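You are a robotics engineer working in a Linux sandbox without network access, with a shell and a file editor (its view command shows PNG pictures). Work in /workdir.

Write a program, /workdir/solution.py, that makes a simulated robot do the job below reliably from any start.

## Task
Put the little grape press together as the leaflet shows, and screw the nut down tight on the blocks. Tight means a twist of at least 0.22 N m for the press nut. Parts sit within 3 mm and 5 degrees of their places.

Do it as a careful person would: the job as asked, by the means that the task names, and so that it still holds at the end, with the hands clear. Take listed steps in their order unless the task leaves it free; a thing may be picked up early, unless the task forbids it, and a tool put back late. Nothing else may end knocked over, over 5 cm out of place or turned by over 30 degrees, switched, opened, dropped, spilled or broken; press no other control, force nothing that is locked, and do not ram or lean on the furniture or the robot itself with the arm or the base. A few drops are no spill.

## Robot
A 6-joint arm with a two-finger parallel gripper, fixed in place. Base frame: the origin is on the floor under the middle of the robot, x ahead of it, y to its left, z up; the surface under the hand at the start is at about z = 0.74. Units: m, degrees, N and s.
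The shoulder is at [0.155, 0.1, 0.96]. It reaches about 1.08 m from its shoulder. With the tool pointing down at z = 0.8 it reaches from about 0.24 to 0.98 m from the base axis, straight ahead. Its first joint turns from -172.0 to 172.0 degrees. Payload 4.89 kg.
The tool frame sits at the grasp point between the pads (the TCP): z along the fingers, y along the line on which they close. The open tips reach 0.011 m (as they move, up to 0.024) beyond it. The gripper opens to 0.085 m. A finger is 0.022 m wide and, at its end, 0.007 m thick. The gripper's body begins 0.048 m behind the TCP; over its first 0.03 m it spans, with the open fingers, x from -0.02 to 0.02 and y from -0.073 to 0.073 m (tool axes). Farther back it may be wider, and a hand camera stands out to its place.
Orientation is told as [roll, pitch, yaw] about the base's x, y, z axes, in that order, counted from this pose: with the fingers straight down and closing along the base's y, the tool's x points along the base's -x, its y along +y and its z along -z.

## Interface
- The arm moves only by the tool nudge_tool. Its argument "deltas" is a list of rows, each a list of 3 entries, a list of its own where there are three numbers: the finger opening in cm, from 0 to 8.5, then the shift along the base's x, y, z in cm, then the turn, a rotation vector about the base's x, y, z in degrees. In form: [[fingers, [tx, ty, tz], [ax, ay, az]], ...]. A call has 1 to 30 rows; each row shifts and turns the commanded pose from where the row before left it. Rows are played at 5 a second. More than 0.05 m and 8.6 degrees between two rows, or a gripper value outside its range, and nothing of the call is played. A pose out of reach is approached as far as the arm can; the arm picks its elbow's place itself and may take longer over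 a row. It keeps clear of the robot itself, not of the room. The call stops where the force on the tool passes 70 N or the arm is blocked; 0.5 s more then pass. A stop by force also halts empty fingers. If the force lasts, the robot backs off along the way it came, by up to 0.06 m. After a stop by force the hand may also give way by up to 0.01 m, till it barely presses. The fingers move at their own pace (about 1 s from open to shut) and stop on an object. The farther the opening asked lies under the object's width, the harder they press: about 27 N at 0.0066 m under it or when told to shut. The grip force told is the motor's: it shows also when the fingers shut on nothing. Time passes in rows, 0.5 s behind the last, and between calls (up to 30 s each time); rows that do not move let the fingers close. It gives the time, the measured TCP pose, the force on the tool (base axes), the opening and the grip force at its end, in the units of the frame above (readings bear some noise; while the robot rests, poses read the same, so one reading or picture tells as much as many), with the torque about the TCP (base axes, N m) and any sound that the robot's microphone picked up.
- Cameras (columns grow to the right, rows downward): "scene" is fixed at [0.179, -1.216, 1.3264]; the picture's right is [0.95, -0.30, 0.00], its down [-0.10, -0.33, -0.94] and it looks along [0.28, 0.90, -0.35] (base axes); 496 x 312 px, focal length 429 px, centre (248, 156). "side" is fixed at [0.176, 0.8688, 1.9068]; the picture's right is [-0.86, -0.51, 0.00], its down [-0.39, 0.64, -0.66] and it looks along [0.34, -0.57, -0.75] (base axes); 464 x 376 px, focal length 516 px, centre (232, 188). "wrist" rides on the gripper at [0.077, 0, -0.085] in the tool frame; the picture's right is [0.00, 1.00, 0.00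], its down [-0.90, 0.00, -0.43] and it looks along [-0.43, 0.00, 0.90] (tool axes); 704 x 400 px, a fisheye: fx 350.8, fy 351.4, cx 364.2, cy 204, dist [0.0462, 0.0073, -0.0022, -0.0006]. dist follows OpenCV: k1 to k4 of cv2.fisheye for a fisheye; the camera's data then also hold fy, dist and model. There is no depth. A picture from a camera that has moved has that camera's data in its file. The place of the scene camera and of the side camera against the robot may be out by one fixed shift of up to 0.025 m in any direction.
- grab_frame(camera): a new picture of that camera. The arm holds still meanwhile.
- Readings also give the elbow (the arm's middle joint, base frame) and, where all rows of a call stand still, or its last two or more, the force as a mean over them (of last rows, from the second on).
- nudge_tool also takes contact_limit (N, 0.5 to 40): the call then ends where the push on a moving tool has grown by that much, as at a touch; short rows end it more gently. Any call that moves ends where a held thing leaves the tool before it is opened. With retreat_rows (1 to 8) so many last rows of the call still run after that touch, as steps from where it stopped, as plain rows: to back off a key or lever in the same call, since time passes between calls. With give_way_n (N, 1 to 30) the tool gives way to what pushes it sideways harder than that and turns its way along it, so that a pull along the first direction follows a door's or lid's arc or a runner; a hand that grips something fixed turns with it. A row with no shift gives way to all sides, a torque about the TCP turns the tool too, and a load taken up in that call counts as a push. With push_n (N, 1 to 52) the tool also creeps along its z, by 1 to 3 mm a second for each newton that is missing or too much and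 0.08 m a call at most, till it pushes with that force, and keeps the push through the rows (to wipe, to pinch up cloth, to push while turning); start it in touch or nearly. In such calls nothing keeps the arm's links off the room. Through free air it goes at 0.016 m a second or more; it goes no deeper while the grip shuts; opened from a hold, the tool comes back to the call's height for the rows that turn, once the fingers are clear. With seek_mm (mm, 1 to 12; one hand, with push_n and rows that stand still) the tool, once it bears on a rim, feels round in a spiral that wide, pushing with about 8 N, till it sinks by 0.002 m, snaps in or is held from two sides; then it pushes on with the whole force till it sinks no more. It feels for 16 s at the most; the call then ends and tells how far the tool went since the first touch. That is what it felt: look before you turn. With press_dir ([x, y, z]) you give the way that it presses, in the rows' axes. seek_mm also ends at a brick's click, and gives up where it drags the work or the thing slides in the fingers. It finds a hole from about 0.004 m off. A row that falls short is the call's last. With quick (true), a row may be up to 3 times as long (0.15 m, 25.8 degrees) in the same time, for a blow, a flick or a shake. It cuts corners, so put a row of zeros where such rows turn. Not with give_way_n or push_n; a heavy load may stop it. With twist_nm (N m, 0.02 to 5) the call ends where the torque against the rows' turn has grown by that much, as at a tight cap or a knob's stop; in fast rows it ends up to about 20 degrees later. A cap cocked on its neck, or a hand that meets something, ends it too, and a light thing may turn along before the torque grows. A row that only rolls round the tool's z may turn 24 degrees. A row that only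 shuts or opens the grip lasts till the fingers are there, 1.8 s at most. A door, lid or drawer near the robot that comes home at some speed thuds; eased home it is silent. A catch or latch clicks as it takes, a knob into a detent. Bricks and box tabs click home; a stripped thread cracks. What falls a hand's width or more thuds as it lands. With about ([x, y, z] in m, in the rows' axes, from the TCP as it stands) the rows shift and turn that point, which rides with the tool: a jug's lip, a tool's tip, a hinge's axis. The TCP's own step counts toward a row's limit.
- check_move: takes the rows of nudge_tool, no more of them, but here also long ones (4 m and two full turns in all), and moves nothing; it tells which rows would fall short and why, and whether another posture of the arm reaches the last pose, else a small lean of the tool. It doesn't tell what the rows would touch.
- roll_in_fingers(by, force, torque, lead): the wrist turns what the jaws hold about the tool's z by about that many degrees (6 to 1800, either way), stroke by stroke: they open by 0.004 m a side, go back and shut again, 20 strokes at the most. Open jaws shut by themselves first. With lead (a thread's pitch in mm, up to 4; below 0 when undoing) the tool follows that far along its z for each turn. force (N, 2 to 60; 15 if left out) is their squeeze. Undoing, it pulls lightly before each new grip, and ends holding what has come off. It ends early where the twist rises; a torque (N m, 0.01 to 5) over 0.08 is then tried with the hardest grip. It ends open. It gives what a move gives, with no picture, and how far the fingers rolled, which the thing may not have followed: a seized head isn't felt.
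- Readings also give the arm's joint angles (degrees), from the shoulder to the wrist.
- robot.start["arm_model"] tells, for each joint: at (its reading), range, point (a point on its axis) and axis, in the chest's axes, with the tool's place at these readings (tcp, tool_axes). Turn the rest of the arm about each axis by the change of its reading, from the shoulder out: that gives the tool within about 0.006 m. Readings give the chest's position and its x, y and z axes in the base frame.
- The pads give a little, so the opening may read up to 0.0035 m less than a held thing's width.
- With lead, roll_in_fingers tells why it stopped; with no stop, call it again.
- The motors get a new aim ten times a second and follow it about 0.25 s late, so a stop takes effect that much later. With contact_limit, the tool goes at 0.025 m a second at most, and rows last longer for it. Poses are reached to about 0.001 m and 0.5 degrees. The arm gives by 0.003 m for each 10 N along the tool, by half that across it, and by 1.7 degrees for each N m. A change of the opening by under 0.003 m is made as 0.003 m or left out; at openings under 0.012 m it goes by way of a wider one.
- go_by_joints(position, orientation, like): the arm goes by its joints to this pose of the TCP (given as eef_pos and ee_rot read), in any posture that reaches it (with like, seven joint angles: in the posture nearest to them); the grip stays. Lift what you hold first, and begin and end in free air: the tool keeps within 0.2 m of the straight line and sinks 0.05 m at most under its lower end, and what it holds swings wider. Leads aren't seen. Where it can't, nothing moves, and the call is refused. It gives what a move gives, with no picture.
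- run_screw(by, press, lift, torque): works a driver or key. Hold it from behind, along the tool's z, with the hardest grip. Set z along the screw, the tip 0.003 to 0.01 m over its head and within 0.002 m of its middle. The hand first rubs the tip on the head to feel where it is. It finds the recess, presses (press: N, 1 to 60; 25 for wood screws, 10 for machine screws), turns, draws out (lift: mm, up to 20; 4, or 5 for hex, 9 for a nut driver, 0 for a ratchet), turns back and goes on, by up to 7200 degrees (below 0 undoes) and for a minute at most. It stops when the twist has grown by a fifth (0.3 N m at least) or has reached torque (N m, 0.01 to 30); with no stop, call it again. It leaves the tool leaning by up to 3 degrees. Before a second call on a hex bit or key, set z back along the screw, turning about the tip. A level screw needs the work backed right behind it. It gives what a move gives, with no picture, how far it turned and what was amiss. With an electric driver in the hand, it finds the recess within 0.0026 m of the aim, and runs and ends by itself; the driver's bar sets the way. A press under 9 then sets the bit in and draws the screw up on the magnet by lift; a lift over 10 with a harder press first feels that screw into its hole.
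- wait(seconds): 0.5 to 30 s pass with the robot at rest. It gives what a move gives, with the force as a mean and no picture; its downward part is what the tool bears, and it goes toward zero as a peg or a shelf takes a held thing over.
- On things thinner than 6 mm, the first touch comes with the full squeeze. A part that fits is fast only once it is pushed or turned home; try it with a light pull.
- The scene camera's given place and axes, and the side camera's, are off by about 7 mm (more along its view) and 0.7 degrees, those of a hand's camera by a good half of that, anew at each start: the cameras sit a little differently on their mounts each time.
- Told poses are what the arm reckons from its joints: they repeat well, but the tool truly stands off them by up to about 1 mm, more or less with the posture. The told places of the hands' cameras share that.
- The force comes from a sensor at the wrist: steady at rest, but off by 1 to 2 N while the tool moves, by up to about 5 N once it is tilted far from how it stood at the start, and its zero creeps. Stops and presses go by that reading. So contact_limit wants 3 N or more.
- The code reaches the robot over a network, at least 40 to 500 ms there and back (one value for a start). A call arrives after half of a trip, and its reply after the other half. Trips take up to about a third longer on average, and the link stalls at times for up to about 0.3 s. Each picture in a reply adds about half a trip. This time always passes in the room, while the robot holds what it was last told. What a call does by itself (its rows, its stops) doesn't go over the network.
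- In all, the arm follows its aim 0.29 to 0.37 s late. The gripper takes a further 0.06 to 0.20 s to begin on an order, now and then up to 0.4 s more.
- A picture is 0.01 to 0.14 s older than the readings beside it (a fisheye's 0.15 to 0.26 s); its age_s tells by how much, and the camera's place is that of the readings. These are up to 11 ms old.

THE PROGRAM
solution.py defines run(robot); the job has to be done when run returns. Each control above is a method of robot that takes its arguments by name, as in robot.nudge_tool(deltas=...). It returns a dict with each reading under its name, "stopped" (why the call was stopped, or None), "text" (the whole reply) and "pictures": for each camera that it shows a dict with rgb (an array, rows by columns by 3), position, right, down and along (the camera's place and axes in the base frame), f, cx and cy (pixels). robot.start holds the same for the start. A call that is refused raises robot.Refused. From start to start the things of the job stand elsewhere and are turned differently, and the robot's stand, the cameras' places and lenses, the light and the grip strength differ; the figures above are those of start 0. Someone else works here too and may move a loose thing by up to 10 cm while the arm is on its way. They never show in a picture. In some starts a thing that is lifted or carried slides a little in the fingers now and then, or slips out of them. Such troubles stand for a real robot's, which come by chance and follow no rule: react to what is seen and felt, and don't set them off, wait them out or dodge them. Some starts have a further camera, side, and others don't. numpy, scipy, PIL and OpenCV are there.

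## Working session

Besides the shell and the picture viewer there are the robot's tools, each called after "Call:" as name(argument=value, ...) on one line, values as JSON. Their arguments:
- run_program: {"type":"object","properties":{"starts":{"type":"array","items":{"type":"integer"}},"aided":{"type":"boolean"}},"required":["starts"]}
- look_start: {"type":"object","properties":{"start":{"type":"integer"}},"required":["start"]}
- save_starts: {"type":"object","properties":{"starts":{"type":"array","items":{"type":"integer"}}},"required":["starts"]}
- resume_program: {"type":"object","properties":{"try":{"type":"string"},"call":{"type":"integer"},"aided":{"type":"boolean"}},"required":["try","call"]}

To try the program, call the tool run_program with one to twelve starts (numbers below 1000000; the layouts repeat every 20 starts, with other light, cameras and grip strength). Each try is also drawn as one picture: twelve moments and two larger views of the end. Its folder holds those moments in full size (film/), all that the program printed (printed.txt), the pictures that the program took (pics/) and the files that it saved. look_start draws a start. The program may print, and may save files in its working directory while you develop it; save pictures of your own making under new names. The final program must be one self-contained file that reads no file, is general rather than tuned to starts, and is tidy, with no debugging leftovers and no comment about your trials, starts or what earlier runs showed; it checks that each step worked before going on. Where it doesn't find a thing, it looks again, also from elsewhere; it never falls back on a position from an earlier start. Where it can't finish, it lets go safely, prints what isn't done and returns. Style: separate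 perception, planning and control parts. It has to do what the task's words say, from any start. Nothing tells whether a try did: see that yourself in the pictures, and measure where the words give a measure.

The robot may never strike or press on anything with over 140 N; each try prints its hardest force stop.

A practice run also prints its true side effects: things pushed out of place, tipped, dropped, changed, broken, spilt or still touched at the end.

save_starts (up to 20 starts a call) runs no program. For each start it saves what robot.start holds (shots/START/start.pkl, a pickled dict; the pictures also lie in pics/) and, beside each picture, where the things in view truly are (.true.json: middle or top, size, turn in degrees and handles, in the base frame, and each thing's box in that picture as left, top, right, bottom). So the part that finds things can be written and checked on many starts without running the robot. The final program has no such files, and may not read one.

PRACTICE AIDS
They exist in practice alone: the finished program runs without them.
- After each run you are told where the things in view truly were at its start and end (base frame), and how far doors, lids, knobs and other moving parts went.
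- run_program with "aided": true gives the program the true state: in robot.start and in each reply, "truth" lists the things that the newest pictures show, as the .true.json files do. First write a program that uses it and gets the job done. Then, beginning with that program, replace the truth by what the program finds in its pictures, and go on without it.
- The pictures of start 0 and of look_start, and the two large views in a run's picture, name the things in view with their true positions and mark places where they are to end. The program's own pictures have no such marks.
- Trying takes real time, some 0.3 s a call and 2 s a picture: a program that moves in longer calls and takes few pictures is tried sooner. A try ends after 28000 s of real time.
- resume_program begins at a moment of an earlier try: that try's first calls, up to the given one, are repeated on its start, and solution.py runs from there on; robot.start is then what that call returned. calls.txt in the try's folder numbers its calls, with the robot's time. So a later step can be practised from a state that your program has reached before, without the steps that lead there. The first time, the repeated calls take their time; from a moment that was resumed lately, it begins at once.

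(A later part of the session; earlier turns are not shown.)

```bash
cd /workdir && wc -l src/* && cat dev/build.py && cat src/a_geometry.py src/b_models.py
```

```text
   272 src/a_geometry.py
   235 src/b_models.py
   614 src/c_perception.py
   100 src/d_kinematics.py
   388 src/e_planning.py
   119 src/f_arm.py
   446 src/g_task.py
  2174 total
"""build.py [--final | tail.py ...]: concatenate the sources, and optional development tails, into solution.py"""
import glob,sys,re
s=''.join(open(f).read() for f in sorted(glob.glob('/workdir/src/[a-z]_*.py')))
if sys.argv[1:]==['--final']:
    s=re.sub(r'(?m)^ *note\(.*\)\n','',s); assert not re.search(r'\b(note|err)\(',s)
else:
    for f in sys.argv[1:]: s+='\n\n'+open(f).read()
open('/workdir/solution.py','w').write(s); compile(s,'solution.py','exec'); print(len(s.splitlines()),'lines')
"""Assemble the little grape press as its leaflet shows and screw the nut down.

The file has five parts: geometry, models of the parts, perception, planning and control.
Lengths are in metres and angles in degrees unless a name says otherwise.
"""
import collections
import contextlib
import functools
import itertools

import cv2
import numpy as np
from scipy import ndimage
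from scipy.spatial.transform import Rotation

MM = 0.001


# ======================================================================================
# Geometry
# ======================================================================================

def shift(x=0.0, y=0.0, z=0.0):
    pose = np.eye(4)
    pose[:3, 3] = x, y, z
    return pose


def turn(axis, degrees):
    pose = np.eye(4)
    pose[:3, :3] = Rotation.from_euler(axis, degrees, degrees=True).as_matrix()
    return pose


def upright(x, y, z, yaw=0.0):
    return shift(x, y, z) @ turn("z", yaw)


def raised(pose, height):
    return shift(0, 0, height) @ pose


def twist(vectors):
    """The pose for three shifts and a rotation vector in radians; or the poses for many of them."""
    vectors = np.asarray(vectors, float)
    poses = np.tile(np.eye(4), (*vectors.shape[:-1], 1, 1))
    poses[..., :3, :3], poses[..., :3, 3] = Rotation.from_rotvec(vectors[..., 3:]).as_matrix(), vectors[..., :3]
    return poses


def untwist(pose):
    return np.concatenate([pose[:3, 3], Rotation.from_matrix(pose[:3, :3]).as_rotvec()])


def inverse(pose):
    result = np.eye(4)
    result[:3, :3] = pose[:3, :3].T
    result[:3, 3] = -pose[:3, :3].T @ pose[:3, 3]
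    return result


def blend(first, second, fraction):
    return first @ twist(fraction * untwist(inverse(first) @ second))


def apply(pose, points):
    return np.asarray(points, float) @ pose[:3, :3].T + pose[:3, 3]


def apply_each(poses, points):
    """The points under each of many poses."""
    return points @ poses[:, :3, :3].transpose(0, 2, 1) + poses[:, None, :3, 3]


def about(point, pose):
    """The same turn, made about a point."""
    return shift(*point) @ pose @ shift(*-np.asarray(point))


def unit(vectors):
    return vectors / (np.linalg.norm(vectors, axis=-1, keepdims=True) + 1e-12)


def wrap(degrees, period=360.0):
    return (degrees + period / 2) % period - period / 2


def yaw_of(pose):
    return float(np.degrees(np.arctan2(pose[1, 0], pose[0, 0])))


def tilt_of(pose):
    return float(np.degrees(np.arccos(np.clip(pose[2, 2], -1, 1))))


def gap(first, second):
    """Distance and angle between two poses."""
    difference = untwist(inverse(first) @ second)
    return float(np.linalg.norm(difference[:3])), float(np.degrees(np.linalg.norm(difference[3:])))


class Solid:
    """A box in its own frame, which may be turned down to a cylinder and bored along its z."""

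    def __init__(self, low, high, colour, frame=None, outer=None, inner=None):
        self.low, self.high = np.array(low, float), np.array(high, float)
        self.colour, self.outer, self.inner = colour, outer, inner
        self.frame = np.eye(4) if frame is None else frame
        self.into = inverse(self.frame)

    @staticmethod
    def _within_radius(eye, rays, radius):
        a = rays[:, 0] ** 2 + rays[:, 1] ** 2 + 1e-15
        b = rays[:, :2] @ eye[:2]
        square = b * b - a * (eye[:2] @ eye[:2] - radius * radius)
        root = np.sqrt(np.maximum(square, 0))
        return np.where(square > 0, (-b - root) / a, np.inf), np.where(square > 0, (-b + root) / a, -np.inf)

    def hit(self, eye, rays, grow=0.0):
        """How far each ray from the eye goes till it enters the solid (inf if it misses)."""
        eye, rays = apply(self.into, eye), rays @ self.into[:3, :3].T
        slope = 1.0 / np.where(np.abs(rays) < 1e-12, 1e-12, rays)
        first, second = (self.low - grow - eye) * slope, (self.high + grow - eye) * slope
        enter, leave = np.minimum(first, second).max(1), np.maximum(first, second).min(1)
        if self.outer:
            near, far = self._within_radius(eye, rays, self.outer + grow)
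            enter, leave = np.maximum(enter, near), np.minimum(leave, far)
        if self.inner:
            near, far = self._within_radius(eye, rays, self.inner - grow)
            enter = np.where((enter > near) & (enter < far), far, enter)
        return np.where((enter < leave) & (enter > 0), enter, np.inf)

    def distance(self, points):
        """Signed distance of points from the solid (a lower bound near rounded corners)."""
        points = apply(self.into, points)
        beyond = np.maximum(self.low - points, points - self.high)
        if self.outer:
            radius = np.hypot(points[:, 0], points[:, 1])
            radial = np.maximum(radius - self.outer, (self.inner or -1.0) - radius)
            beyond = np.stack([np.maximum(radial, beyond[:, :2].max(1)), beyond[:, 2]], 1)
        return np.linalg.norm(np.maximum(beyond, 0), axis=1) + np.minimum(beyond.max(1), 0)

    def skin(self, spacing):
        """Points on and just under the surface, about that far apart."""
        axes = [np.linspace(low, high, int(np.ceil((high - low) / spacing)) + 1) for low, high in zip(self.low, self.high)]
        points = np.stack(np.meshgrid(*axes), -1).reshape(-1, 3)
        if self.outer:
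            radius = np.hypot(points[:, 0], points[:, 1]) + 1e-9
            wanted = np.clip(radius, self.inner or 0.0, self.outer)
            points[:, :2] *= (wanted / radius)[:, None]
            points = points[np.abs(wanted - radius) < spacing]
        points = apply(self.frame, points)
        return points[self.distance(points) > -0.5 * spacing]


class Shape:
    """A rigid thing: solids that hide and collide, and points along the edges that pictures show."""

    SPACING = 2.0 * MM

    def __init__(self, name):
        self.name = name
        self.solids, self.balls = [], []
        self.points, self.tangents = np.zeros((0, 3)), np.zeros((0, 3))

    def box(self, low, high, colour, frame=None):
        self.solids.append(Solid(low, high, colour, frame))

    def tube(self, outer, bottom, top, colour, inner=None, frame=None):
        self.solids.append(Solid((-outer, -outer, bottom), (outer, outer, top), colour, frame, outer, inner))

    def _add(self, points, tangents, frame):
        frame = np.eye(4) if frame is None else frame
        self.points = np.vstack([self.points, apply(frame, points)])
        self.tangents = np.vstack([self.tangents, tangents @ frame[:3, :3].T])

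    def line(self, start, end, frame=None, count=None):
        start, end = np.array(start, float), np.array(end, float)
        length = np.linalg.norm(end - start)
        count = count or max(1, int(round(length / self.SPACING - 1.03)))
        along = ((np.arange(count) + 1) / (count + 1))[:, None]
        self._add(start + along * (end - start), np.tile((end - start) / length, (count, 1)), frame)

    def loop(self, corners, frame=None, count=None):
        for start, end in zip(corners, list(corners[1:]) + [corners[0]]):
            self.line(start, end, frame, count)

    def rectangle(self, half_x, half_y, z, frame=None, count=None):
        self.loop([(-half_x, -half_y, z), (half_x, -half_y, z), (half_x, half_y, z), (-half_x, half_y, z)], frame, count)

    def arc(self, radius, z, count, start=0.0, end=360.0):
        angle = np.radians(start + (np.arange(count) + 0.5) / count * (end - start))
        cos, sin = np.cos(angle), np.sin(angle)
        self._add(np.stack([radius * cos, radius * sin, np.full(count, z)], 1),
                  np.stack([-sin, cos, np.zeros(count)], 1), None)

    def include(self, other, frame, edges=True):
        self.solids += [Solid(solid.low, solid.high, solid.colour, frame @ solid.frame, solid.outer, solid.inner)
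                        for solid in other.solids]
        if edges:
            self._add(other.points, other.tangents, frame)

    def edges(self, eye):
        """Edge points and their directions, with the outlines of balls as seen from the eye."""
        points, tangents = [self.points], [self.tangents]
        angle = np.linspace(0, 2 * np.pi, 16, endpoint=False)[:, None]
        for centre, radius in self.balls:
            sight = unit(centre - eye)
            across = unit(np.cross(sight, (1.0, 0.013, 0.0)))
            spokes = np.cos(angle) * across + np.sin(angle) * np.cross(sight, across)
            points.append(centre + radius * spokes)
            tangents.append(np.cross(sight, spokes))
        return np.vstack(points), np.vstack(tangents)

    @functools.lru_cache(maxsize=None)
    def skin(self, spacing, colour=None):
        return np.vstack([solid.skin(spacing) for solid in self.solids if colour in (None, solid.colour)])

    def distance(self, points):
        return np.min([solid.distance(points) for solid in self.solids], axis=0)

    @functools.lru_cache(maxsize=None)
    def layer(self, low, high, count):
        """So many points, spread at random, whose signed distance from the shape lies between two bounds."""
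        middle, radius = self.ball
        points = middle + (radius + high) * np.random.default_rng(0).uniform(-1, 1, (60000, 3))
        distance = self.distance(points)
        return points[(low < distance) & (distance < high)][:count]

    def ball(self):
        """The middle and the radius of a ball round the whole shape."""
        corners = np.vstack([apply(solid.frame, list(itertools.product(*zip(solid.low, solid.high))))
                             for solid in self.solids])
        middle = (corners.min(0) + corners.max(0)) / 2
        return middle, float(np.linalg.norm(corners - middle, axis=1).max())

    @property
    def colour(self):
        return self.solids[0].colour


class Thing:
    """A shape at a pose."""

    def __init__(self, shape, pose):
        self.shape, self.pose = shape, np.array(pose)

    @property
    def middle(self):
        return apply(self.pose, self.shape.ball[0])

    def distance(self, points):
        return self.shape.distance(apply(inverse(self.pose), points))

    def skin(self, spacing):
        return apply(self.pose, self.shape.skin(spacing))


def cast(things, eye, rays, grow=0.0):
    """Follow rays into a set of things: the distance to the first hit and the colour met there."""
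    depth, colour = np.full(len(rays), np.inf), np.zeros(len(rays), int)
    for thing in things:
        aside = np.linalg.norm(np.cross(rays, thing.middle - eye), axis=1)
        near = np.flatnonzero(aside < thing.shape.ball[1] + 2 * abs(grow))
        into = inverse(thing.pose)
        local_eye, local_rays = apply(into, eye), rays[near] @ into[:3, :3].T
        for solid in thing.shape.solids if len(near) else ():
            reach = solid.hit(local_eye, local_rays, grow)
            nearer = reach < depth[near]
            depth[near[nearer]], colour[near[nearer]] = reach[nearer], solid.colour
    return depth, colour


# ======================================================================================
# Models of the parts and of the hand, each in a frame at the middle of its underside
# ======================================================================================

WOOD, RED, STEEL, BLACK, PAPER = 1, 2, 3, 4, 5


def mm(*values):
    return np.array(values) * MM if len(values) > 1 else values[0] * MM


NOTCH_INNER, NOTCH_OUTER, NOTCH_DEPTH = mm(17.5, 38.4, 3.0)
BAR_HALF_WIDTH, BAR_OFFSET = mm(9.0, 28.0)
BLOCK_HALF_LENGTH, BLOCK_HEIGHT, BOARD_HEIGHT = mm(43.0, 38.0, 36.0)
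STAVE_HALF_WIDTH, STAVE_HALF_THICKNESS, STAVE_HEIGHT = mm(18.0, 5.0, 100.0)
HOOP_INNER, HOOP_OUTER, HOOP_BAND, HOOP_HEIGHT = mm(61.7, 79.0, 15.5, 26.0)
NUT_HUB, NUT_HEIGHT = mm(15.5, 36.0)
PRESS_FLOOR, PRESS_RING, STACK_TOP, SPINDLE_TOP = mm(45.0, 65.0, 145.0, 173.0)
SLOTS = [turn("z", 40 * k) @ shift(0, mm(65)) for k in range(9)]
RACK_FLOOR = mm(8.0)
RACK_PLACES = [shift(mm(52) * i, mm(45) * j, RACK_FLOOR) for i in (-1, 0, 1) for j in (-1, 0, 1)]


def notched_top(half_length, height):
    """The outline of a bar's top with its two notches, from one end to the other."""
    low = height - NOTCH_DEPTH
    half = [(-half_length, height), (-NOTCH_OUTER, height), (-NOTCH_OUTER, low), (-NOTCH_INNER, low),
            (-NOTCH_INNER, height)]
    return half + [(-x, z) for x, z in half[::-1]]


def add_bar(shape, outline, y, half_length, height, underside):
    """Add a notched bar that lies along x."""
    near, far = y - BAR_HALF_WIDTH, y + BAR_HALF_WIDTH
    for side in (near, far):
        shape.loop([(x, side, z) for x, z in outline])
    for x, z in outline:
        shape.line((x, near, z), (x, far, z))
    shape.box((-half_length, near, underside), (half_length, far, height - NOTCH_DEPTH), WOOD)
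    for start, end in ((-half_length, -NOTCH_OUTER), (-NOTCH_INNER, NOTCH_INNER), (NOTCH_OUTER, half_length)):
        shape.box((start, near, 0), (end, far, height), WOOD)


def make_block():
    shape = Shape("block")
    top = notched_top(BLOCK_HALF_LENGTH, BLOCK_HEIGHT)
    outline = top + [(x, BLOCK_HEIGHT - z) for x, z in top[::-1]]
    add_bar(shape, outline, 0.0, BLOCK_HALF_LENGTH, BLOCK_HEIGHT, NOTCH_DEPTH)
    return shape


def make_board():
    shape = Shape("half board")
    radius, flat, plate, half_length = mm(54.4, 7.6, 11.4, 40.0)
    outline = [(-half_length, plate)] + notched_top(half_length, BOARD_HEIGHT) + [(half_length, plate)]
    add_bar(shape, outline, BAR_OFFSET, half_length, BOARD_HEIGHT, 0.0)
    shape.solids.append(Solid((-radius, flat, 0), (radius, radius, plate), WOOD, outer=radius))
    corner, angle = np.sqrt(radius ** 2 - flat ** 2), np.degrees(np.arcsin(flat / radius))
    for z in (0.0, plate):
        shape.arc(radius, z, 70, angle, 180 - angle)
        shape.line((-corner, flat, z), (corner, flat, z))
    for x in (-corner, corner):
        shape.line((x, flat, 0), (x, flat, plate))
    return shape


def make_stave():
    """Its edges are bevelled and its foot is tapered. The short edges get as many points as the long ones."""
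    shape = Shape("stave")
    x, y, taper = STAVE_HALF_WIDTH, STAVE_HALF_THICKNESS, mm(6)
    shape.box((-x, -y, taper), (x, y, STAVE_HEIGHT), WOOD)
    shape.box((mm(1) - x, mm(1) - y, 0), (x - mm(1), y - mm(1), taper), WOOD)
    shape.rectangle(x - mm(0.9), y - mm(0.1), STAVE_HEIGHT - mm(0.05), count=12)
    shape.rectangle(x - mm(0.6), y - mm(1), 0.0, count=12)
    for corner in itertools.product((mm(0.8) - x, x - mm(0.8)), (mm(0.1) - y, y - mm(0.1))):
        shape.line((*corner, taper), (*corner, STAVE_HEIGHT), count=10)
    return shape


def make_rack():
    shape = Shape("rack")
    shape.box(mm(-88, -62, 0), mm(88, 62, 8), WOOD)
    for row, side in itertools.product((-45, 0, 45), (-10, 10)):
        shape.box(mm(-85, row + side - 4, 0), mm(85, row + side + 4, 26), WOOD)
        shape.rectangle(*mm(85, 4, 26), shift(0, mm(row + side)))
    return shape


def make_full_rack():
    shape = Shape("rack of staves")
    shape.include(RACK, np.eye(4))
    for place in RACK_PLACES:
        shape.include(STAVE, place)
    return shape


def make_hoop():
    shape = Shape("hoop")
    shape.tube(HOOP_OUTER, HOOP_BAND, HOOP_HEIGHT, WOOD, HOOP_INNER)
    shape.tube(HOOP_OUTER, 0.0, HOOP_BAND, BLACK, mm(75))
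    for radius, z in itertools.product((HOOP_INNER, HOOP_OUTER), (HOOP_BAND, HOOP_HEIGHT)):
        shape.arc(radius, z, 120)
    for radius in (mm(75), HOOP_OUTER):
        shape.arc(radius, 0.0, 120)
    return shape


def make_nut():
    shape = Shape("nut")
    flange, thickness, bore, reach, level, rod, ball = mm(36.0, 6.0, 6.2, 48.0, 27.0, 4.0, 7.5)
    shape.tube(flange, 0.0, thickness, RED)
    shape.tube(NUT_HUB, 0.0, NUT_HEIGHT, RED)
    shape.tube(rod, -reach, reach, RED, frame=shift(0, 0, level) @ turn("y", 90))
    for radius, z, count in ((flange, 0.0, 60), (flange, thickness, 60), (NUT_HUB, thickness, 30),
                             (NUT_HUB, NUT_HEIGHT, 40), (bore, NUT_HEIGHT, 20)):
        shape.arc(radius, z, count)
    for x in (-reach, reach):
        shape.balls.append((np.array([x, 0, level]), ball))
        shape.tube(0.75 * ball, level - 0.65 * ball, level + 0.65 * ball, RED, frame=shift(x))
    return shape


def make_handle():
    """The nut with no edges but those of its balls, which alone tell how it is turned."""
    shape = Shape("nut")
    shape.solids, shape.balls = NUT.solids, NUT.balls
    return shape


def make_press():
    shape = Shape("press")
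    inner, outer, pan_inner, pan_outer, rim, base, rib, rib_top = mm(55.3, 80, 105, 109, 61, 30, 6.6, 53)
    shape.tube(pan_outer, base, PRESS_FLOOR, RED)
    shape.tube(pan_outer, base, rim, RED, pan_inner)
    shape.tube(outer, base, PRESS_RING, RED, inner)
    shape.box((-inner, -rib, base), (inner, rib, rib_top), RED)
    shape.box(mm(-18, -135, 36), mm(18, -105, 58), RED)
    shape.tube(mm(6), PRESS_FLOOR, SPINDLE_TOP, STEEL)
    for slot in SLOTS:
        shape.rectangle(*mm(18.4, 5.35), PRESS_RING, slot)
    for radius, z, count in ((inner, PRESS_RING, 100), (outer, PRESS_RING, 100), (inner, PRESS_FLOOR, 40)):
        shape.arc(radius, z, count)
    for radius in (pan_inner, pan_outer):
        shape.arc(radius, rim, 120, -78, 258)
    for y in (-rib, rib):
        shape.line((mm(-53), y, rib_top), (mm(53), y, rib_top))
    return shape


def make_leaflet():
    """Its frame is at the middle of its lower edge, with y pointing to its back."""
    shape = Shape("leaflet")
    shape.box(mm(-218, 0, 0), mm(218, 12, 305), PAPER, turn("x", -27))
    return shape


BLOCK, BOARD, STAVE, RACK, HOOP = make_block(), make_board(), make_stave(), make_rack(), make_hoop()
FULL_RACK, NUT, PRESS, LEAFLET = make_full_rack(), make_nut(), make_press(), make_leaflet()
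HANDLE = make_handle()

PARTS = [BOARD] * 2 + [BLOCK] * 4 + [STAVE] * 9 + [HOOP, NUT]

# Turns after which a part is the same.
SAME = {
    BOARD: [np.eye(4)],
    BLOCK: [np.eye(4)] + [about(BLOCK.ball[0], turn(axis, 180)) for axis in "zxy"],
    STAVE: [np.eye(4)] + [about(STAVE.ball[0], turn(axis, 180)) for axis in "zxy"],
    HOOP: [turn("z", angle) for angle in range(0, 360, 30)],
    NUT: [np.eye(4), turn("z", 180)],
}


def resting(shape, orientation):
    """The pose in which a shape, so turned, touches the level z = 0 with its middle over the origin."""
    x, y, _ = apply(orientation, shape.ball[0])
    return shift(-x, -y, -apply(orientation, shape.skin(mm(3)))[:, 2].min()) @ orientation


# The ways in which a part is likeliest to lie after a fall.
LIES = {
    BOARD: [np.eye(4), turn("x", 180), turn("x", 115), turn("x", -125)],
    BLOCK: [np.eye(4), turn("x", 90), turn("y", 90)],
    STAVE: [np.eye(4), turn("x", 90), turn("y", 90)],
    HOOP: [np.eye(4), turn("x", 180)],
    NUT: [np.eye(4), turn("x", 124), turn("y", 60)],
}

# The ways in which a part is set down to be gripped anew: upright, or half way there.
STANDS = {shape: [np.eye(4)] + [turn("y", 90)] * (shape in (BLOCK, STAVE)) for shape in LIES}

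WIDEST = mm(85.0)
CAMERA_ON_TOOL = shift(0.077, 0, -0.0838) @ turn("y", -25.537) @ turn("z", 90)


def tip_reach(opening):
    """How far the finger tips stand out beyond the tool point; the fingers swing on links."""
    return mm(11 - 44) + np.sqrt(mm(57.5) ** 2 - (mm(37) - (WIDEST - min(opening, WIDEST)) / 2) ** 2)


@functools.lru_cache(maxsize=None)
def make_hand(millimetres):
    """The gripper and its camera in the tool frame, at an opening."""
    shape, half, tip = Shape("hand"), millimetres / 2, tip_reach(mm(millimetres)) / MM
    for fingers_side in (np.eye(4), turn("z", 180)):
        shape.box(mm(-11, half, tip - 37.5), mm(11, half + 7.5, tip), BLACK, fingers_side)
        shape.box(mm(-8, half + 1, tip - 16), mm(8, half + 11, tip - 5), BLACK, fingers_side)
        shape.box(mm(-8.5, half + 1, tip - 37.5), mm(8.5, half + 13, tip - 16), BLACK, fingers_side)
        shape.box(mm(-14, half + 1, tip - 55), mm(14, min(half + 33, 73), tip - 35), BLACK, fingers_side)
    shape.box(mm(-20, -half / 2 - 52, -78), mm(20, half / 2 + 52, -40), BLACK)
    shape.box(mm(-24, -45, -105), mm(24, 45, -78), BLACK)
    shape.tube(mm(40), mm(-190), mm(-100), BLACK)
    shape.tube(mm(60), mm(-300), mm(-170), BLACK)
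    shape.box(mm(-57, -20, -132), mm(-25, 20, -86), BLACK)
    shape.box(mm(38, -16, -135), mm(100, 16, -86), BLACK)
    return shape


def make_pads(opening):
    """The edges of the wide open fingers that stand out in every picture: light plates and dark rubber."""
    shape, half = Shape("pads"), opening / 2 / MM
    for side in (1, -1):
        rubber, plate, back = side * half, side * (half + 1.56), side * (half + 6.8)
        shape.line(mm(11, plate, -26.3), mm(11, plate, 10.5), count=16)
        shape.line(mm(11, back, -26.3), mm(11, back, -4), count=10)
        shape.line(mm(11, plate, -26.3), mm(11, back, -26.3), count=5)
        shape.line(mm(-10.6, rubber, -20), mm(-10.6, rubber, 10.95), count=12)
        shape.line(mm(-9, rubber, 10.95), mm(9, rubber, 10.95), count=10)
    shape.tube(mm(40), mm(-190), mm(-150), BLACK)
    return shape


def hand_at(tool, opening):
    return Thing(make_hand(int(round(opening / MM))), tool)
```

```bash
cd /workdir && cat src/c_perception.py
```

```text
# ======================================================================================
# Perception
# ======================================================================================

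def ramp(values, low, high):
    return np.clip((values - low) / (high - low), 0.0, 1.0)


def sample(image, pixels, interpolation=cv2.INTER_LINEAR):
    """Look up an image at an array of pixels; outside it reads zero."""
    flat = pixels.reshape(-1, 2).astype(np.float32)
    grid = np.resize(flat, (-(-len(flat) // 1024), 1024, 2))
    values = cv2.remap(image, grid, None, interpolation).reshape(-1, *image.shape[2:])
    return values[:len(flat)].reshape(*pixels.shape[:-1], *image.shape[2:])


class Optics:
    """What is learnt about a camera: how it really sits on its mount, and its colour cast."""

    def __init__(self):
        self.offset, self.grey = np.eye(4), np.zeros(2, np.float32)


class View:
    """One picture. For the wrist camera, the opening tells where the fingers hide it."""

    def __init__(self, picture, optics, opening=None):
        axes = np.array([picture[name] for name in ("right", "down", "along")]).T
        self.told = shift(*picture["position"])
        self.told[:3, :3] = Rotation.from_matrix(axes).as_matrix()
        self.picture, self.optics, self.opening = picture, optics, opening
        self.focal = np.array([picture["f"], picture.get("fy", picture["f"])])
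        self.centre = np.array([picture["cx"], picture["cy"]])
        self.distortion = np.array(picture["dist"]) if picture.get("model") == "fisheye" else None
        self.rgb = np.asarray(picture["rgb"])
        self.size = np.array(self.rgb.shape[1::-1])
        self._likenesses, self._edge_fields = {}, {}

    @property
    def pose(self):
        return self.told @ self.optics.offset

    @property
    def eye(self):
        return self.pose[:3, 3]

    @property
    def tool(self):
        return self.told @ inverse(CAMERA_ON_TOOL)

    @property
    def hand(self):
        return [] if self.opening is None else [hand_at(self.tool, self.opening)]

    def _bend(self, angle):
        if self.distortion is None:
            return np.tan(np.minimum(angle, 1.4))
        return angle * np.polyval([*self.distortion[::-1], 1.0], np.minimum(angle, 1.4) ** 2)

    def project(self, points, pose=None):
        local = apply(inverse(self.pose if pose is None else pose), points)
        aside = np.hypot(local[..., 0], local[..., 1]) + 1e-12
        return local[..., :2] * (self._bend(np.arctan2(aside, local[..., 2])) / aside)[..., None] * self.focal + self.centre

    def rays(self, pixels):
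        flat = (pixels - self.centre) / self.focal
        aside, table = np.linalg.norm(flat, axis=-1) + 1e-12, np.linspace(0, 1.4, 600)
        angle = np.interp(aside, self._bend(table), table)
        local = np.concatenate([flat * (np.sin(angle) / aside)[..., None], np.cos(angle)[..., None]], -1)
        return local @ self.pose[:3, :3].T

    def shows(self, pixels, margin=2.0):
        return np.all((pixels > margin) & (pixels < self.size - 1 - margin), axis=-1)

    def image(self):
        return cv2.GaussianBlur(self.rgb.astype(np.float32), (0, 0), 0.6)

    def clear(self):
        """One where the hand hides nothing, zero elsewhere."""
        columns, rows = np.meshgrid(*(np.arange(1.5, size, 4) for size in self.size))
        rays = self.rays(np.stack([columns, rows], -1).reshape(-1, 2))
        free = np.isinf(cast(self.hand, self.eye, rays, mm(2))[0]).reshape(rows.shape)
        return cv2.resize(free.astype(np.float32), tuple(self.size))

    @property
    def chroma(self):
        """The logarithms of red over green and of green over blue."""
        levels = np.log(cv2.GaussianBlur(self.image, (0, 0), 0.6) + 6.0)
        return levels[..., :2] - levels[..., 1:]

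    def _likeness(self, colour):
        redness, yellowness = np.moveaxis(self.chroma - self.optics.grey, -1, 0)
        reddish = ramp(redness - 1.6 * yellowness, -0.1, 0.15)
        if colour == RED:
            likeness = reddish * ramp(redness, 0.15, 0.35)
        else:
            warmth = (yellowness + 0.5 * redness) * (0.85 + 0.35 * ramp(self.image[..., 0], 130, 220))
            likeness = (1 - reddish) * ramp(warmth, 0.15, 0.31) * ramp(redness, -0.03, 0.05)
        return ((2 * likeness - 1) * self.clear).astype(np.float32)

    def likeness(self, colour):
        """From -1 to 1, how much each pixel has that colour; zero where the hand is."""
        key = colour, *self.optics.grey
        if key not in self._likenesses:
            self._likenesses[key] = self._likeness(colour)
        return self._likenesses[key]

    def edge_field(self, blur):
        """How strongly edges run each way: the two traceless parts of the structure tensor."""
        if blur not in self._edge_fields:
            across, down = (cv2.Sobel(self.image, cv2.CV_32F, *order, scale=0.125) for order in ((1, 0), (0, 1)))
            xx, yy, xy = (across * across).sum(2), (down * down).sum(2), (across * down).sum(2)
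            field = np.dstack([xx - yy, 2 * xy]) / (xx + yy + 60.0)[..., None]
            self._edge_fields[blur] = cv2.GaussianBlur(field, (0, 0), blur)
        return self._edge_fields[blur]


# ---- Finding things by their colour and outline ----------------------------------------

def square_grid(centre, half, step, z):
    line = np.arange(-half, half + 1) * step
    x, y = np.meshgrid(centre[0] + line, centre[1] + line)
    return np.stack([x, y, np.full(x.shape, z)], -1)


def mosaic(views, images, grid):
    """Blend one image of each view on a level grid, favouring the views from straight above."""
    total, weights = 0.0, 1e-9
    for view, image in zip(views, images):
        pixels = view.project(grid)
        weight = sample(view.clear, pixels) * unit(view.eye - grid)[..., 2] ** 6
        total, weights = total + weight * sample(image, pixels), weights + weight
    return (total / weights).astype(np.float32)


def learn_grey(views, centre):
    """Take the colour cast from the bare table, which is most of what lies round the press."""
    grid = square_grid(centre, 30, 0.01, centre[2]).reshape(-1, 3)
    grid = grid[np.linalg.norm(grid - centre, axis=1) > 0.14]
    found = [sample(view.chroma, view.project(grid))[sample(view.clear, view.project(grid)) > 0.9] for view in views]
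    found = np.vstack(found)
    grey = np.percentile(found, 35, axis=0)
    for _ in range(5):
        grey = found[np.linalg.norm(found - grey, axis=1) < 0.06].mean(0)
    views[0].optics.grey = grey.astype(np.float32)


def reddest_spot(view, base, level):
    """Where, within the arm's reach, a view shows the largest red thing; None if there is none."""
    grid = square_grid(base, 100, 0.01, level)
    redness = ndimage.gaussian_filter(np.maximum(sample(view.likeness(RED), view.project(grid)), 0), 6)
    redness *= np.abs(np.linalg.norm(grid[..., :2] - base, axis=-1) - 0.65) < 0.35
    return grid.reshape(-1, 3)[redness.argmax()] if redness.max() > 0.3 else None


def find_leaflet(views, centre, facing):
    """The leaflet, from the white bar that its lower margin makes on the table; it faces the robot."""
    step, half = mm(4), 62
    grid = square_grid(centre, 190, step, centre[2])
    brightness = [view.image.min(2) / np.median(view.image.min(2)[view.clear > 0.9]) for view in views]
    picture = mosaic(views, brightness, grid)
    picture = np.clip(picture / np.percentile(picture[np.linalg.norm(grid - centre, axis=-1) < 0.25], 80), 0.92, 1.5)
    best = (0.03, None)
    for yaw in facing - 90 + np.arange(-70, 71, 2):
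        x, y = np.moveaxis(apply(turn("z", -yaw), square_grid((0, 0), half, step, 0))[..., :2] / MM, -1, 0)
        zones = [(abs(x) < 210) & (y > 2) & (y < 16), (abs(x) < 210) & (y < -2) & (y > -20),
                 (abs(x - 232) < 10) & (abs(y - 8) < 12), (abs(x + 232) < 10) & (abs(y - 8) < 12)]
        inside, *round_it = (cv2.filter2D(picture, -1, (zone / zone.sum()).astype(np.float32)) for zone in zones)
        score = (np.mean(round_it, 0) + np.max(round_it, 0)) / -2 + inside
        score[np.linalg.norm(grid - centre, axis=-1) > 0.5] = 0
        if score.max() > best[0]:
            best = score.max(), Thing(LEAFLET, upright(*grid.reshape(-1, 3)[score.argmax()], yaw))
    return best[1]


def cell_size(shape):
    return mm(2.0) if shape.ball[1] < mm(90) else mm(3.0)


def outline_kernel(shape, pose, eye):
    """The shape's outline on the level through its middle: positive inside, negative on a band round it."""
    step, middle = cell_size(shape), apply(pose, shape.ball[0])
    half = int(1.3 * shape.ball[1] / step) + 5

    def shadow(points):
        points = apply(pose, points)
        points = eye + (points - eye) * ((middle[2] - eye[2]) / (points[:, 2] - eye[2]))[:, None]
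        cells = np.clip(np.round((points[:, :2] - middle[:2]) / step).astype(int) + half, 0, 2 * half)
        mask = np.zeros((2 * half + 1, 2 * half + 1), np.uint8)
        mask[cells[:, 1], cells[:, 0]] = 1
        return cv2.morphologyEx(mask, cv2.MORPH_CLOSE, np.ones((3, 3), np.uint8))

    inside, whole = shadow(shape.skin(step, shape.colour)), shadow(shape.skin(step))
    band = cv2.dilate(whole, cv2.getStructuringElement(cv2.MORPH_ELLIPSE, (9, 9))) - whole
    return (inside / inside.sum() - band / band.sum()).astype(np.float32) / 2


def best_views(views, point, radius, count):
    """The views that show the surroundings of a point whole, near and from above."""
    ring = point + radius * np.array([(0, 0, 0), (1, 0, 0), (-1, 0, 0), (0, 1, 0), (0, -1, 0)])
    ranked = []
    for view in views:
        sight, shown = view.eye - point, sample(view.clear, view.project(ring)).mean()
        if shown > 0.7:
            ranked.append((shown ** 4 * unit(sight)[2] ** 2 / np.linalg.norm(sight), len(ranked), view))
    return [view for *_, view in sorted(ranked, reverse=True)[:count]]


def turned_on_spot(thing, degrees):
    return about(thing.middle, turn("z", degrees)) @ thing.pose


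def match_outline(views, guess, spread, turns=range(0, 360, 10)):
    """Shift and turn a thing on the table till its outline fits best; gives it with its score, 1 at most."""
    shape, step = guess.shape, cell_size(guess.shape)
    views, slack = best_views(views, guess.middle, 0.6 * shape.ball[1], 3), int(spread / step)
    best, flats = (guess, 0.0), None
    for degrees in turns if views else ():
        pose = turned_on_spot(guess, degrees)
        kernels = [outline_kernel(shape, pose, view.eye) for view in views]
        if flats is None:
            grid = square_grid(guess.middle, len(kernels[0]) // 2 + slack, step, guess.middle[2])
            flats = [sample(view.likeness(shape.colour), view.project(grid)) for view in views]
        scores = np.mean([cv2.matchTemplate(flat, kernel, cv2.TM_CCORR) for flat, kernel in zip(flats, kernels)], 0)
        if scores.max() > best[1]:
            row, column = np.array(np.unravel_index(scores.argmax(), scores.shape)) - slack
            best = Thing(shape, shift(column * step, row * step) @ pose), float(scores.max())
    return best


def find_outlines(views, model, centre, radius, count, known=()):
    """The likeliest free places, within a radius, for things that rest like the model: (thing, score) pairs."""
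    shape, step = model.shape, cell_size(model.shape)
    grid = square_grid(centre, int((radius + shape.ball[1]) / step), step, model.middle[2])
    above = model.middle + (0, 0, 1.0)
    kernel = np.mean([outline_kernel(shape, turned_on_spot(model, angle), above) for angle in range(0, 360, 30)], 0)
    picture = mosaic(views, [(view.likeness(shape.colour) + 1) * view.clear for view in views], grid)
    promise = cv2.filter2D(picture, -1, kernel) * (np.linalg.norm(grid[..., :2] - centre[:2], axis=-1) < radius)
    peaks = (promise == ndimage.maximum_filter(promise, int(mm(36) / step))) & (promise > 0.1)
    guesses = (Thing(shape, shift(*(spot - model.middle)) @ model.pose) for spot in grid[peaks][np.argsort(-promise[peaks])])
    guesses = (guess for guess in guesses if not any(thing.distance([guess.middle])[0] < mm(12) for thing in known))
    return [match_outline(views, guess, mm(24)) for guess in itertools.islice(guesses, count)]


def overlap(first, second):
    """Whether one thing reaches well into the other."""
    if np.linalg.norm(first.middle - second.middle) > first.shape.ball[1] + second.shape.ball[1]:
        return False
    core = apply(first.pose, first.shape.layer(mm(-20), mm(-3), 160))
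    return min(second.distance(first.skin(mm(6))).min(), second.distance(core).min() - mm(3)) < mm(-3.5)


def pick_distinct(matches, wanted, known, least=0.55):
    """The best matches that do not share a place, as many of each shape as are wanted."""
    found = []
    for thing, score in sorted(matches, key=lambda match: -match[1]):
        missing = wanted.count(thing.shape) > sum(other.shape is thing.shape for other in found)
        if score > least and missing and not any(overlap(thing, other) for other in found + known):
            found.append(thing)
    return found


# ---- Measuring a thing by its edges -----------------------------------------------------

def freedom(x=0.0, y=0.0, z=0.0, roll=0.0, pitch=0.0, yaw=0.0):
    """How far a pose may be off along and about the axes of a frame, given in mm and degrees."""
    return np.concatenate([np.array([x, y, z]) * MM, np.radians([roll, pitch, yaw])]) + 1e-7


def displaced(thing, frame, step):
    return Thing(thing.shape, frame @ twist(step) @ inverse(frame) @ thing.pose)


BESIDE = 2.5  # pixels from an edge at which the colour on either side of it is read


def edges_in_view(view, thing, others, margin):
    """The thing's edge points that the view shows.

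    Gives them in its frame and as pixels, their normals in the picture, and which of their sides are its wood.
    """
    local, tangents = thing.shape.edges(apply(inverse(thing.pose), view.eye))
    points, tangents = apply(thing.pose, local), tangents @ thing.pose[:3, :3].T
    pixels, rays = view.project(points), unit(points - view.eye)
    distance = np.linalg.norm(points - view.eye, axis=1)
    shown = view.shows(pixels, margin + 2) & (np.linalg.norm(np.cross(rays, tangents), axis=1) > 0.25)
    shown &= cast([thing], view.eye, rays, mm(-0.5))[0] > distance
    shown &= cast(others, view.eye, rays, mm(-0.2))[0] > distance - mm(1)
    shown &= cast(others, view.eye, rays, mm(0.8))[0] > distance - mm(12)
    shown &= cast(view.hand, view.eye, rays, mm(0.5))[0] > distance
    along = unit(view.project(points + 1e-4 * tangents) - pixels)[shown]
    pixels, normals = pixels[shown], np.stack([-along[:, 1], along[:, 0]], 1)
    wooden = [cast([thing], view.eye, view.rays(pixels + way * BESIDE * normals))[1] == WOOD for way in (-1, 1)]
    return local[shown], pixels, normals, wooden


def plausibility(view, pixels, normals, wooden):
    """Near 1 where edges have wood on the sides where they should, and small elsewhere; points go along axis -2."""
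< truncated lines 303-367 >
... 6) / spread) ** 2).sum(1)).reshape(len(best), -1)
        best = steps[np.arange(len(best)), merit.argmax(1)]
    return best[merit.max(1).argmax()]


def measure(views, thing, others, spread, frame=None, tries=400):
    """Fit a thing's edges to the pictures, with the freedom given in a frame (else level, at its middle).

    Gives the thing as fitted and the share of its shown edge points that have an edge under them.
    """
    frame = upright(*thing.middle, yaw_of(thing.pose)) if frame is None else frame
    step = lock_on(views, thing, others, frame, spread, tries) if tries else np.zeros(6)
    for reach in (4, 3, 2, 2):
        matches = [match_edges(view, displaced(thing, frame, step), others, reach) for view in views]

        def misfit(step):
            pose = displaced(thing, frame, step).pose
            return np.concatenate([((view.project(apply(pose, local)) - pixels) * normals).sum(1)
                                   for view, (local, pixels, normals, _) in zip(views, matches)])

        step = least_misfit(misfit, spread, step, reach / 5, 150 * len(views))
    support = np.sum(np.abs(misfit(step)) < 0.8) / max(sum(match[3] for match in matches), 30)
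    return displaced(thing, frame, step), float(support)


def find_press(view, spot):
    """The press near a spot, or None. Its slots give its turn but for ninths, and its rib tells which."""
    matches = find_outlines([view], Thing(PRESS, shift(0, 0, spot[2])), spot, 0.2, 2)
    press, score = max(matches, key=lambda match: match[1], default=(None, 0.0))
    if score < 0.6:
        return None
    press = measure([view], press, [], freedom(2.5, 2.5, 4, yaw=14))[0]
    ninths = (Thing(PRESS, press.pose @ turn("z", angle)) for angle in range(0, 360, 40))
    press, support = max((measure([view], ninth, [], freedom(1, 1, 2, yaw=1), tries=0) for ninth in ninths),
                         key=lambda fit: fit[1])
    return press if support > 0.5 else None


def adjust_camera(views, press, seen, pads=None):
    """Fit the camera's offset and the press's pose to the edges of the things as seen in each view."""
    optics, frame = views[0].optics, press.pose
    spread = np.concatenate([freedom(20, 20, 5, 0, 0, 10), freedom(4, 4, 4, 0.5, 0.5, 0.5)])
    step = np.concatenate([np.zeros(6), untwist(optics.offset)])
    for reach in (3, 2):
        matches = [match_edges(view, thing, [], reach) for view, thing in zip(views, seen)]

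        def misfit(step):
            pose, offset = displaced(press, frame, step[:6]).pose, twist(step[6:])
            return np.concatenate([
                ((view.project(apply(view.tool if thing.shape is pads else pose, local), view.told @ offset) - pixels)
                 * normals).sum(1) for view, thing, (local, pixels, normals, _) in zip(views, seen, matches)])

        for tolerance in (8.0, 2.0, 0.5):
            step = least_misfit(misfit, spread, step, tolerance, 500 * len(views))
        optics.offset, fitted = twist(step[6:]), displaced(press, frame, step[:6])
        seen = [Thing(pads, view.tool) if thing.shape is pads else fitted for view, thing in zip(views, seen)]
    return fitted, float(np.sum(np.abs(misfit(step)) < 0.8) / max(sum(match[3] for match in matches), 30))


def calibrate(views, others, press):
    """Find how the camera sits on the hand, from close views of the press and from the fingers in all views.

    Gives the press and the share of the edges that fit.
    """
    seen = [measure([view], match_outline([view], press, mm(15), [0])[0], [], freedom(2, 2, 4, 0, 0, 3))[0]
            for view in views]
    press = adjust_camera(views, press, seen)[0]
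    blurred = View(dict(views[0].picture, rgb=np.mean([view.rgb for view in views + others], 0)), views[0].optics)
    pads = Thing(make_pads(np.mean([view.opening for view in views + others])), blurred.tool)
    pads = measure([blurred], pads, [], freedom(2, 2, 3, 0.5, 0.5, 0.5), blurred.tool)[0]
    return adjust_camera(views + [blurred] * 2, press, [press] * len(views) + [pads] * 2, pads.shape)


def colour_agreement(view, thing, others):
    """How well the thing's colour fills its outline and ends there: 1 at best, None if it is not in view."""
    outline = view.project(thing.skin(mm(6)))
    low, high = np.maximum(outline.min(0) - 14, 0), np.minimum(outline.max(0) + 14, view.size - 1)
    pixels = np.stack(np.meshgrid(np.arange(low[0], high[0], 2), np.arange(low[1], high[1], 2)), -1).reshape(-1, 2)
    if len(pixels) < 50:
        return None
    rays = view.rays(pixels)
    depth, colour = cast([thing], view.eye, rays, mm(-1))
    rest = cast(others + view.hand, view.eye, rays, mm(1.5))[0]
    inside = (depth < rest) & (colour == thing.shape.colour)
    band = np.isinf(cast([thing], view.eye, rays, mm(1))[0]) & np.isfinite(cast([thing], view.eye, rays, mm(7))[0])
    if inside.sum() < 25:
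        return None
    likeness = sample(view.likeness(thing.shape.colour), pixels)
    spilt = np.sum((likeness + 1)[band & np.isinf(rest)]) / max(band.sum(), 1)
    return float(likeness[inside].mean() + 1 - spilt) / 2


def confidence(views, thing, others, support):
    """How sure it is that the thing is there: the support of its edges, lessened where its colour is not seen."""
    agreements = [colour_agreement(view, thing, others) for view in views]
    agreements = [agreement for agreement in agreements if agreement is not None]
    note("      confidence", thing.shape.name, support, np.array(agreements))
    return support * float(ramp(np.mean(agreements or [0.0]), 0.2, 0.55))


def recognise(views, part, others, slack):
    """Measure a part that should be within about so many mm of where it is thought to be; with the confidence."""
    tilt = 0.0 if np.abs(part.pose[2, :3]).max() > 1 - 1e-6 else 1.5
    yaw = 0.0 if part.shape is HOOP and not tilt else 1.3 * slack
    seen, support = measure(views, part, others, freedom(slack, slack, 1.0 + tilt, tilt, tilt, yaw))
    return seen, confidence(views, seen, others, support)


def refind(views, base, riders, others):
    """The pose of the press or the rack, which may have been moved with the parts on it; None if it is not seen."""
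    shape = Shape(base.shape.name)
    for thing in [base] + riders:
        shape.include(thing.shape, inverse(base.pose) @ thing.pose, edges=thing is base or thing.shape is STAVE)
    whole = Thing(shape, base.pose)
    seen, support = measure(views, whole, others, freedom(2, 2, 0.5, yaw=2))
    if support < 0.55:
        guess = match_outline(views, whole, mm(120), range(-48, 49, 6))[0]
        guesses = (Thing(shape, turned_on_spot(guess, angle)) for angle in range(-80, 81, 10))
        seen, support = max((measure(views, guess, others, freedom(3, 3, 0.5, yaw=4)) for guess in guesses),
                            key=lambda fit: fit[1])
    note("    refind", shape.name, support, err(inverse(base.pose) @ seen.pose))
    return seen.pose if support > 0.5 else None


def measure_nut(view, nut, press, others):
    """The nut on the spindle, with its support. Its handle is sought all round, but likeliest where it was."""
    guess = Thing(NUT, upright(*press.pose[:2, 3], nut.pose[2, 3], yaw_of(nut.pose)))
    pose = measure([view], guess, others, freedom(0.7, 0.7, 1.5, yaw=3))[0].pose
    fits = [measure([view], Thing(HANDLE, pose @ turn("z", angle)), others, freedom(0.3, 0.3, 0.3, yaw=8))
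            for angle in range(-80, 81, 20)]
    handle = max(fits, key=lambda fit: fit[1] - gap(fit[0].pose, pose)[1] / 600)[0]
    return measure([view], Thing(NUT, handle.pose), others, freedom(0.5, 0.5, 1.0, yaw=1), tries=0)


def measure_hold(view, part, others, width, slack, trust):
    """Measure a part between the fingers. It lies within about so many mm of where it was, or has slid.

    A slide goes downwards and swivels the part about the pads. It has to fit better by the trust, and the more so
    the less it is like that.
    """
    pads = view.tool @ shift(0, 0, tip_reach(width) - mm(8))
    frame = pads @ turn("y", np.degrees(np.arctan2(-pads[2, 0], -pads[2, 2])))
    sag = freedom(y=0.3, roll=1.5) if part.shape is HOOP else 0.0
    play = freedom(y=0.15, roll=0.1, yaw=0.2) + sag
    fits = [measure([view], part, others, slack * freedom(1, 0, 1.2, pitch=0.8) + play, frame, 400 * (slack > 0.5))]
    for size in (1, 2, 4):
        guess = Thing(part.shape, frame @ shift(0, 0, size * mm(2)) @ inverse(frame) @ part.pose)
        spread = freedom(0.7, 0, 2 * size, pitch=2.5 * size) + play + (size - 1) * sag
        fits.append(measure([view], guess, others, spread, frame, 2400))
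    shown = np.array([len(edges_in_view(view, fit, others, 0)[0]) for fit, _ in fits])
    slides = np.array([untwist(inverse(frame) @ fit.pose @ inverse(part.pose) @ frame) for fit, _ in fits])
    sideways, down, swivel = slides[:, 0] / MM, slides[:, 2] / MM, np.degrees(slides[:, 4])
    oddness = 0.02 * (np.abs(sideways) + np.maximum(-down, 0)) + 0.004 * (np.abs(down) + np.abs(swivel))
    merit = np.array([support for _, support in fits]) * shown / max(shown.max(), 1) - oddness
    merit[0] += trust
    return fits[merit.argmax()]


# ---- Finding a part that may lie any way, on anything ----------------------------------

class Evidence:
    """Cells round a spot: positive where the views agree on something unknown of a colour, negative where not."""

    STEP, LAYERS = mm(3), 73

    def __init__(self, views, colour, known, centre, radius):
        floor = square_grid(centre, int(radius / self.STEP), self.STEP, centre[2] - self.STEP / 2)
        self.corner = floor[0, 0]
        favour, against = np.zeros((2, self.LAYERS, *floor.shape[:2]), np.float32)
        for view in views:
            columns, rows = np.meshgrid(*(np.arange(0.5, size, 2) for size in view.size))
            depth, met = cast(known, view.eye, view.rays(np.stack([columns, rows], -1).reshape(-1, 2)), mm(1))
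            depth, explained = (cv2.resize(image.reshape(rows.shape).astype(np.float32), tuple(view.size))
                                for image in (np.minimum(depth, 9.0), met == colour))
            unexplained = np.dstack([np.minimum(view.likeness(colour), 1 - explained), depth])
            for layer in range(self.LAYERS):
                cells = floor + (0, 0, layer * self.STEP)
                seen = sample(unexplained, view.project(cells))
                vote = seen[..., 0] * (np.linalg.norm(cells - view.eye, axis=-1) < seen[..., 1])
                favour[layer] += np.maximum(vote, 0)
                against[layer] += np.maximum(-vote, 0)
        self.values = np.clip(favour / len(views) * (1 - np.minimum(against, 1)) - against / 2, -1, 1)
        self.values[0] = -1
        for thing in known:
            self.values[self._index(thing.skin(self.STEP))] = -1
        self.values[-1] = self.values[:, [0, -1]] = self.values[:, :, [0, -1]] = -0.5

    def _index(self, points):
        index = np.round((points - self.corner) / self.STEP).astype(np.int32)
        return tuple(np.clip(index[..., 2 - axis], 0, size - 1) for axis, size in enumerate(self.values.shape))

    def score(self, shape, poses):
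        """For each pose, how well the shape lies in the evidence and how little of it is left round the shape."""
        scores = []
        for some in np.array_split(poses, 1 + len(poses) // 500):
            inside = self.values[self._index(apply_each(some, shape.layer(mm(-20), mm(-1.5), 160)))]
            outside = self.values[self._index(apply_each(some, shape.layer(mm(3), mm(8), 120)))]
            scores.append(inside.mean(1) - 0.5 * np.maximum(outside, 0).mean(1))
        return np.concatenate(scores)

    def candidates(self, shape, count):
        """The best-scoring distinct poses, found by climbing from many random ones."""
        random, tries = np.random.default_rng(0), 24000
        weights = np.maximum(ndimage.uniform_filter(np.maximum(self.values, 0), 3).ravel(), 0).astype(float) ** 2 + 1e-9
        cells = np.unravel_index(random.choice(weights.size, tries, p=weights / weights.sum()), self.values.shape)
        spots = self.corner + self.STEP * np.stack(cells[::-1], 1)
        poses = twist(np.outer(random.uniform(0, 2 * np.pi, tries), (0, 0, 0, 0, 0, 1)))
        poses = poses @ np.array(LIES[shape])[random.integers(len(LIES[shape]), size=tries)]
        poses[::2, :3, :3] = Rotation.random(tries // 2, random_state=0).as_matrix()
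        core = shape.layer(mm(-20), mm(-1.5), 160)
        poses[:, :3, 3] = spots - np.einsum("kij,kj->ki", poses[:, :3, :3], core[random.integers(len(core), size=tries)])
        into, out = shift(*shape.ball[0]), shift(*-shape.ball[0])
        for keep, size in ((400, 1.0), (400, 0.7), (300, 0.5), (200, 0.35), (120, 0.25), (120, 0.15), (120, 0.1)):
            poses = poses[np.argsort(-self.score(shape, poses))[:keep]]
            steps = size * freedom(8, 8, 8, 14, 14, 14) * random.normal(size=(keep, 24, 6))
            steps[:, 0] = 0
            varied = poses[:, None] @ into @ twist(steps.reshape(-1, 6)).reshape(keep, -1, 4, 4) @ out
            poses = varied[np.arange(keep), self.score(shape, varied.reshape(-1, 4, 4)).reshape(keep, -1).argmax(1)]
        scores, found = self.score(shape, poses), []
        for k in np.argsort(-scores):
            skin = apply(poses[k], shape.skin(mm(12)))
            if len(found) < count and scores[k] > 0.02 and all(other.distance(skin).max() > mm(5) for other in found):
                found.append(Thing(shape, poses[k]))
        return found


def settle(views, part, support, known):
    """Lay a part that is nearly level on its face, if it then fits about as well; gives it with its support."""
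    axes = part.pose[:3, :3] * np.sign(part.pose[2, :3])
    axis = axes[:, axes[2].argmax()]
    if axis[2] > np.cos(np.radians(6)):
        lean = unit(np.cross(axis, (0, 0, 1))) * np.arccos(min(axis[2], 1.0))
        level = Thing(part.shape, about(part.middle, twist([0, 0, 0, *lean])) @ part.pose)
        level, level_support = measure(views, level, known, freedom(1.5, 1.5, 1.5, yaw=2))
        if level_support > support - 0.04:
            return level, level_support
    return part, support


def locate(views, shape, known, centre, radius, guesses):
    """A part of that shape near a spot on the table's level, however it lies, with the confidence; or (None, 0)."""
    fits = [measure(views, guess, known, freedom(2, 2, 3, 4, 4, 3), tries=640)
            for guess in Evidence(views, shape.colour, known, centre, radius).candidates(shape, 8)]
    fits += [measure(views, guess, known, freedom(4, 1, 1, 1, 1, 1)) for guess in guesses]
    fits = [settle(views, *fit, known) for fit in fits if fit[1] > 0.3]
    fits = [fit for fit in fits if not any(overlap(fit[0], other) for other in known)]
    fits = [(thing, confidence(views, thing, known, support)) for thing, support in fits]
    return max(fits, key=lambda fit: fit[1], default=(None, 0.0))
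```

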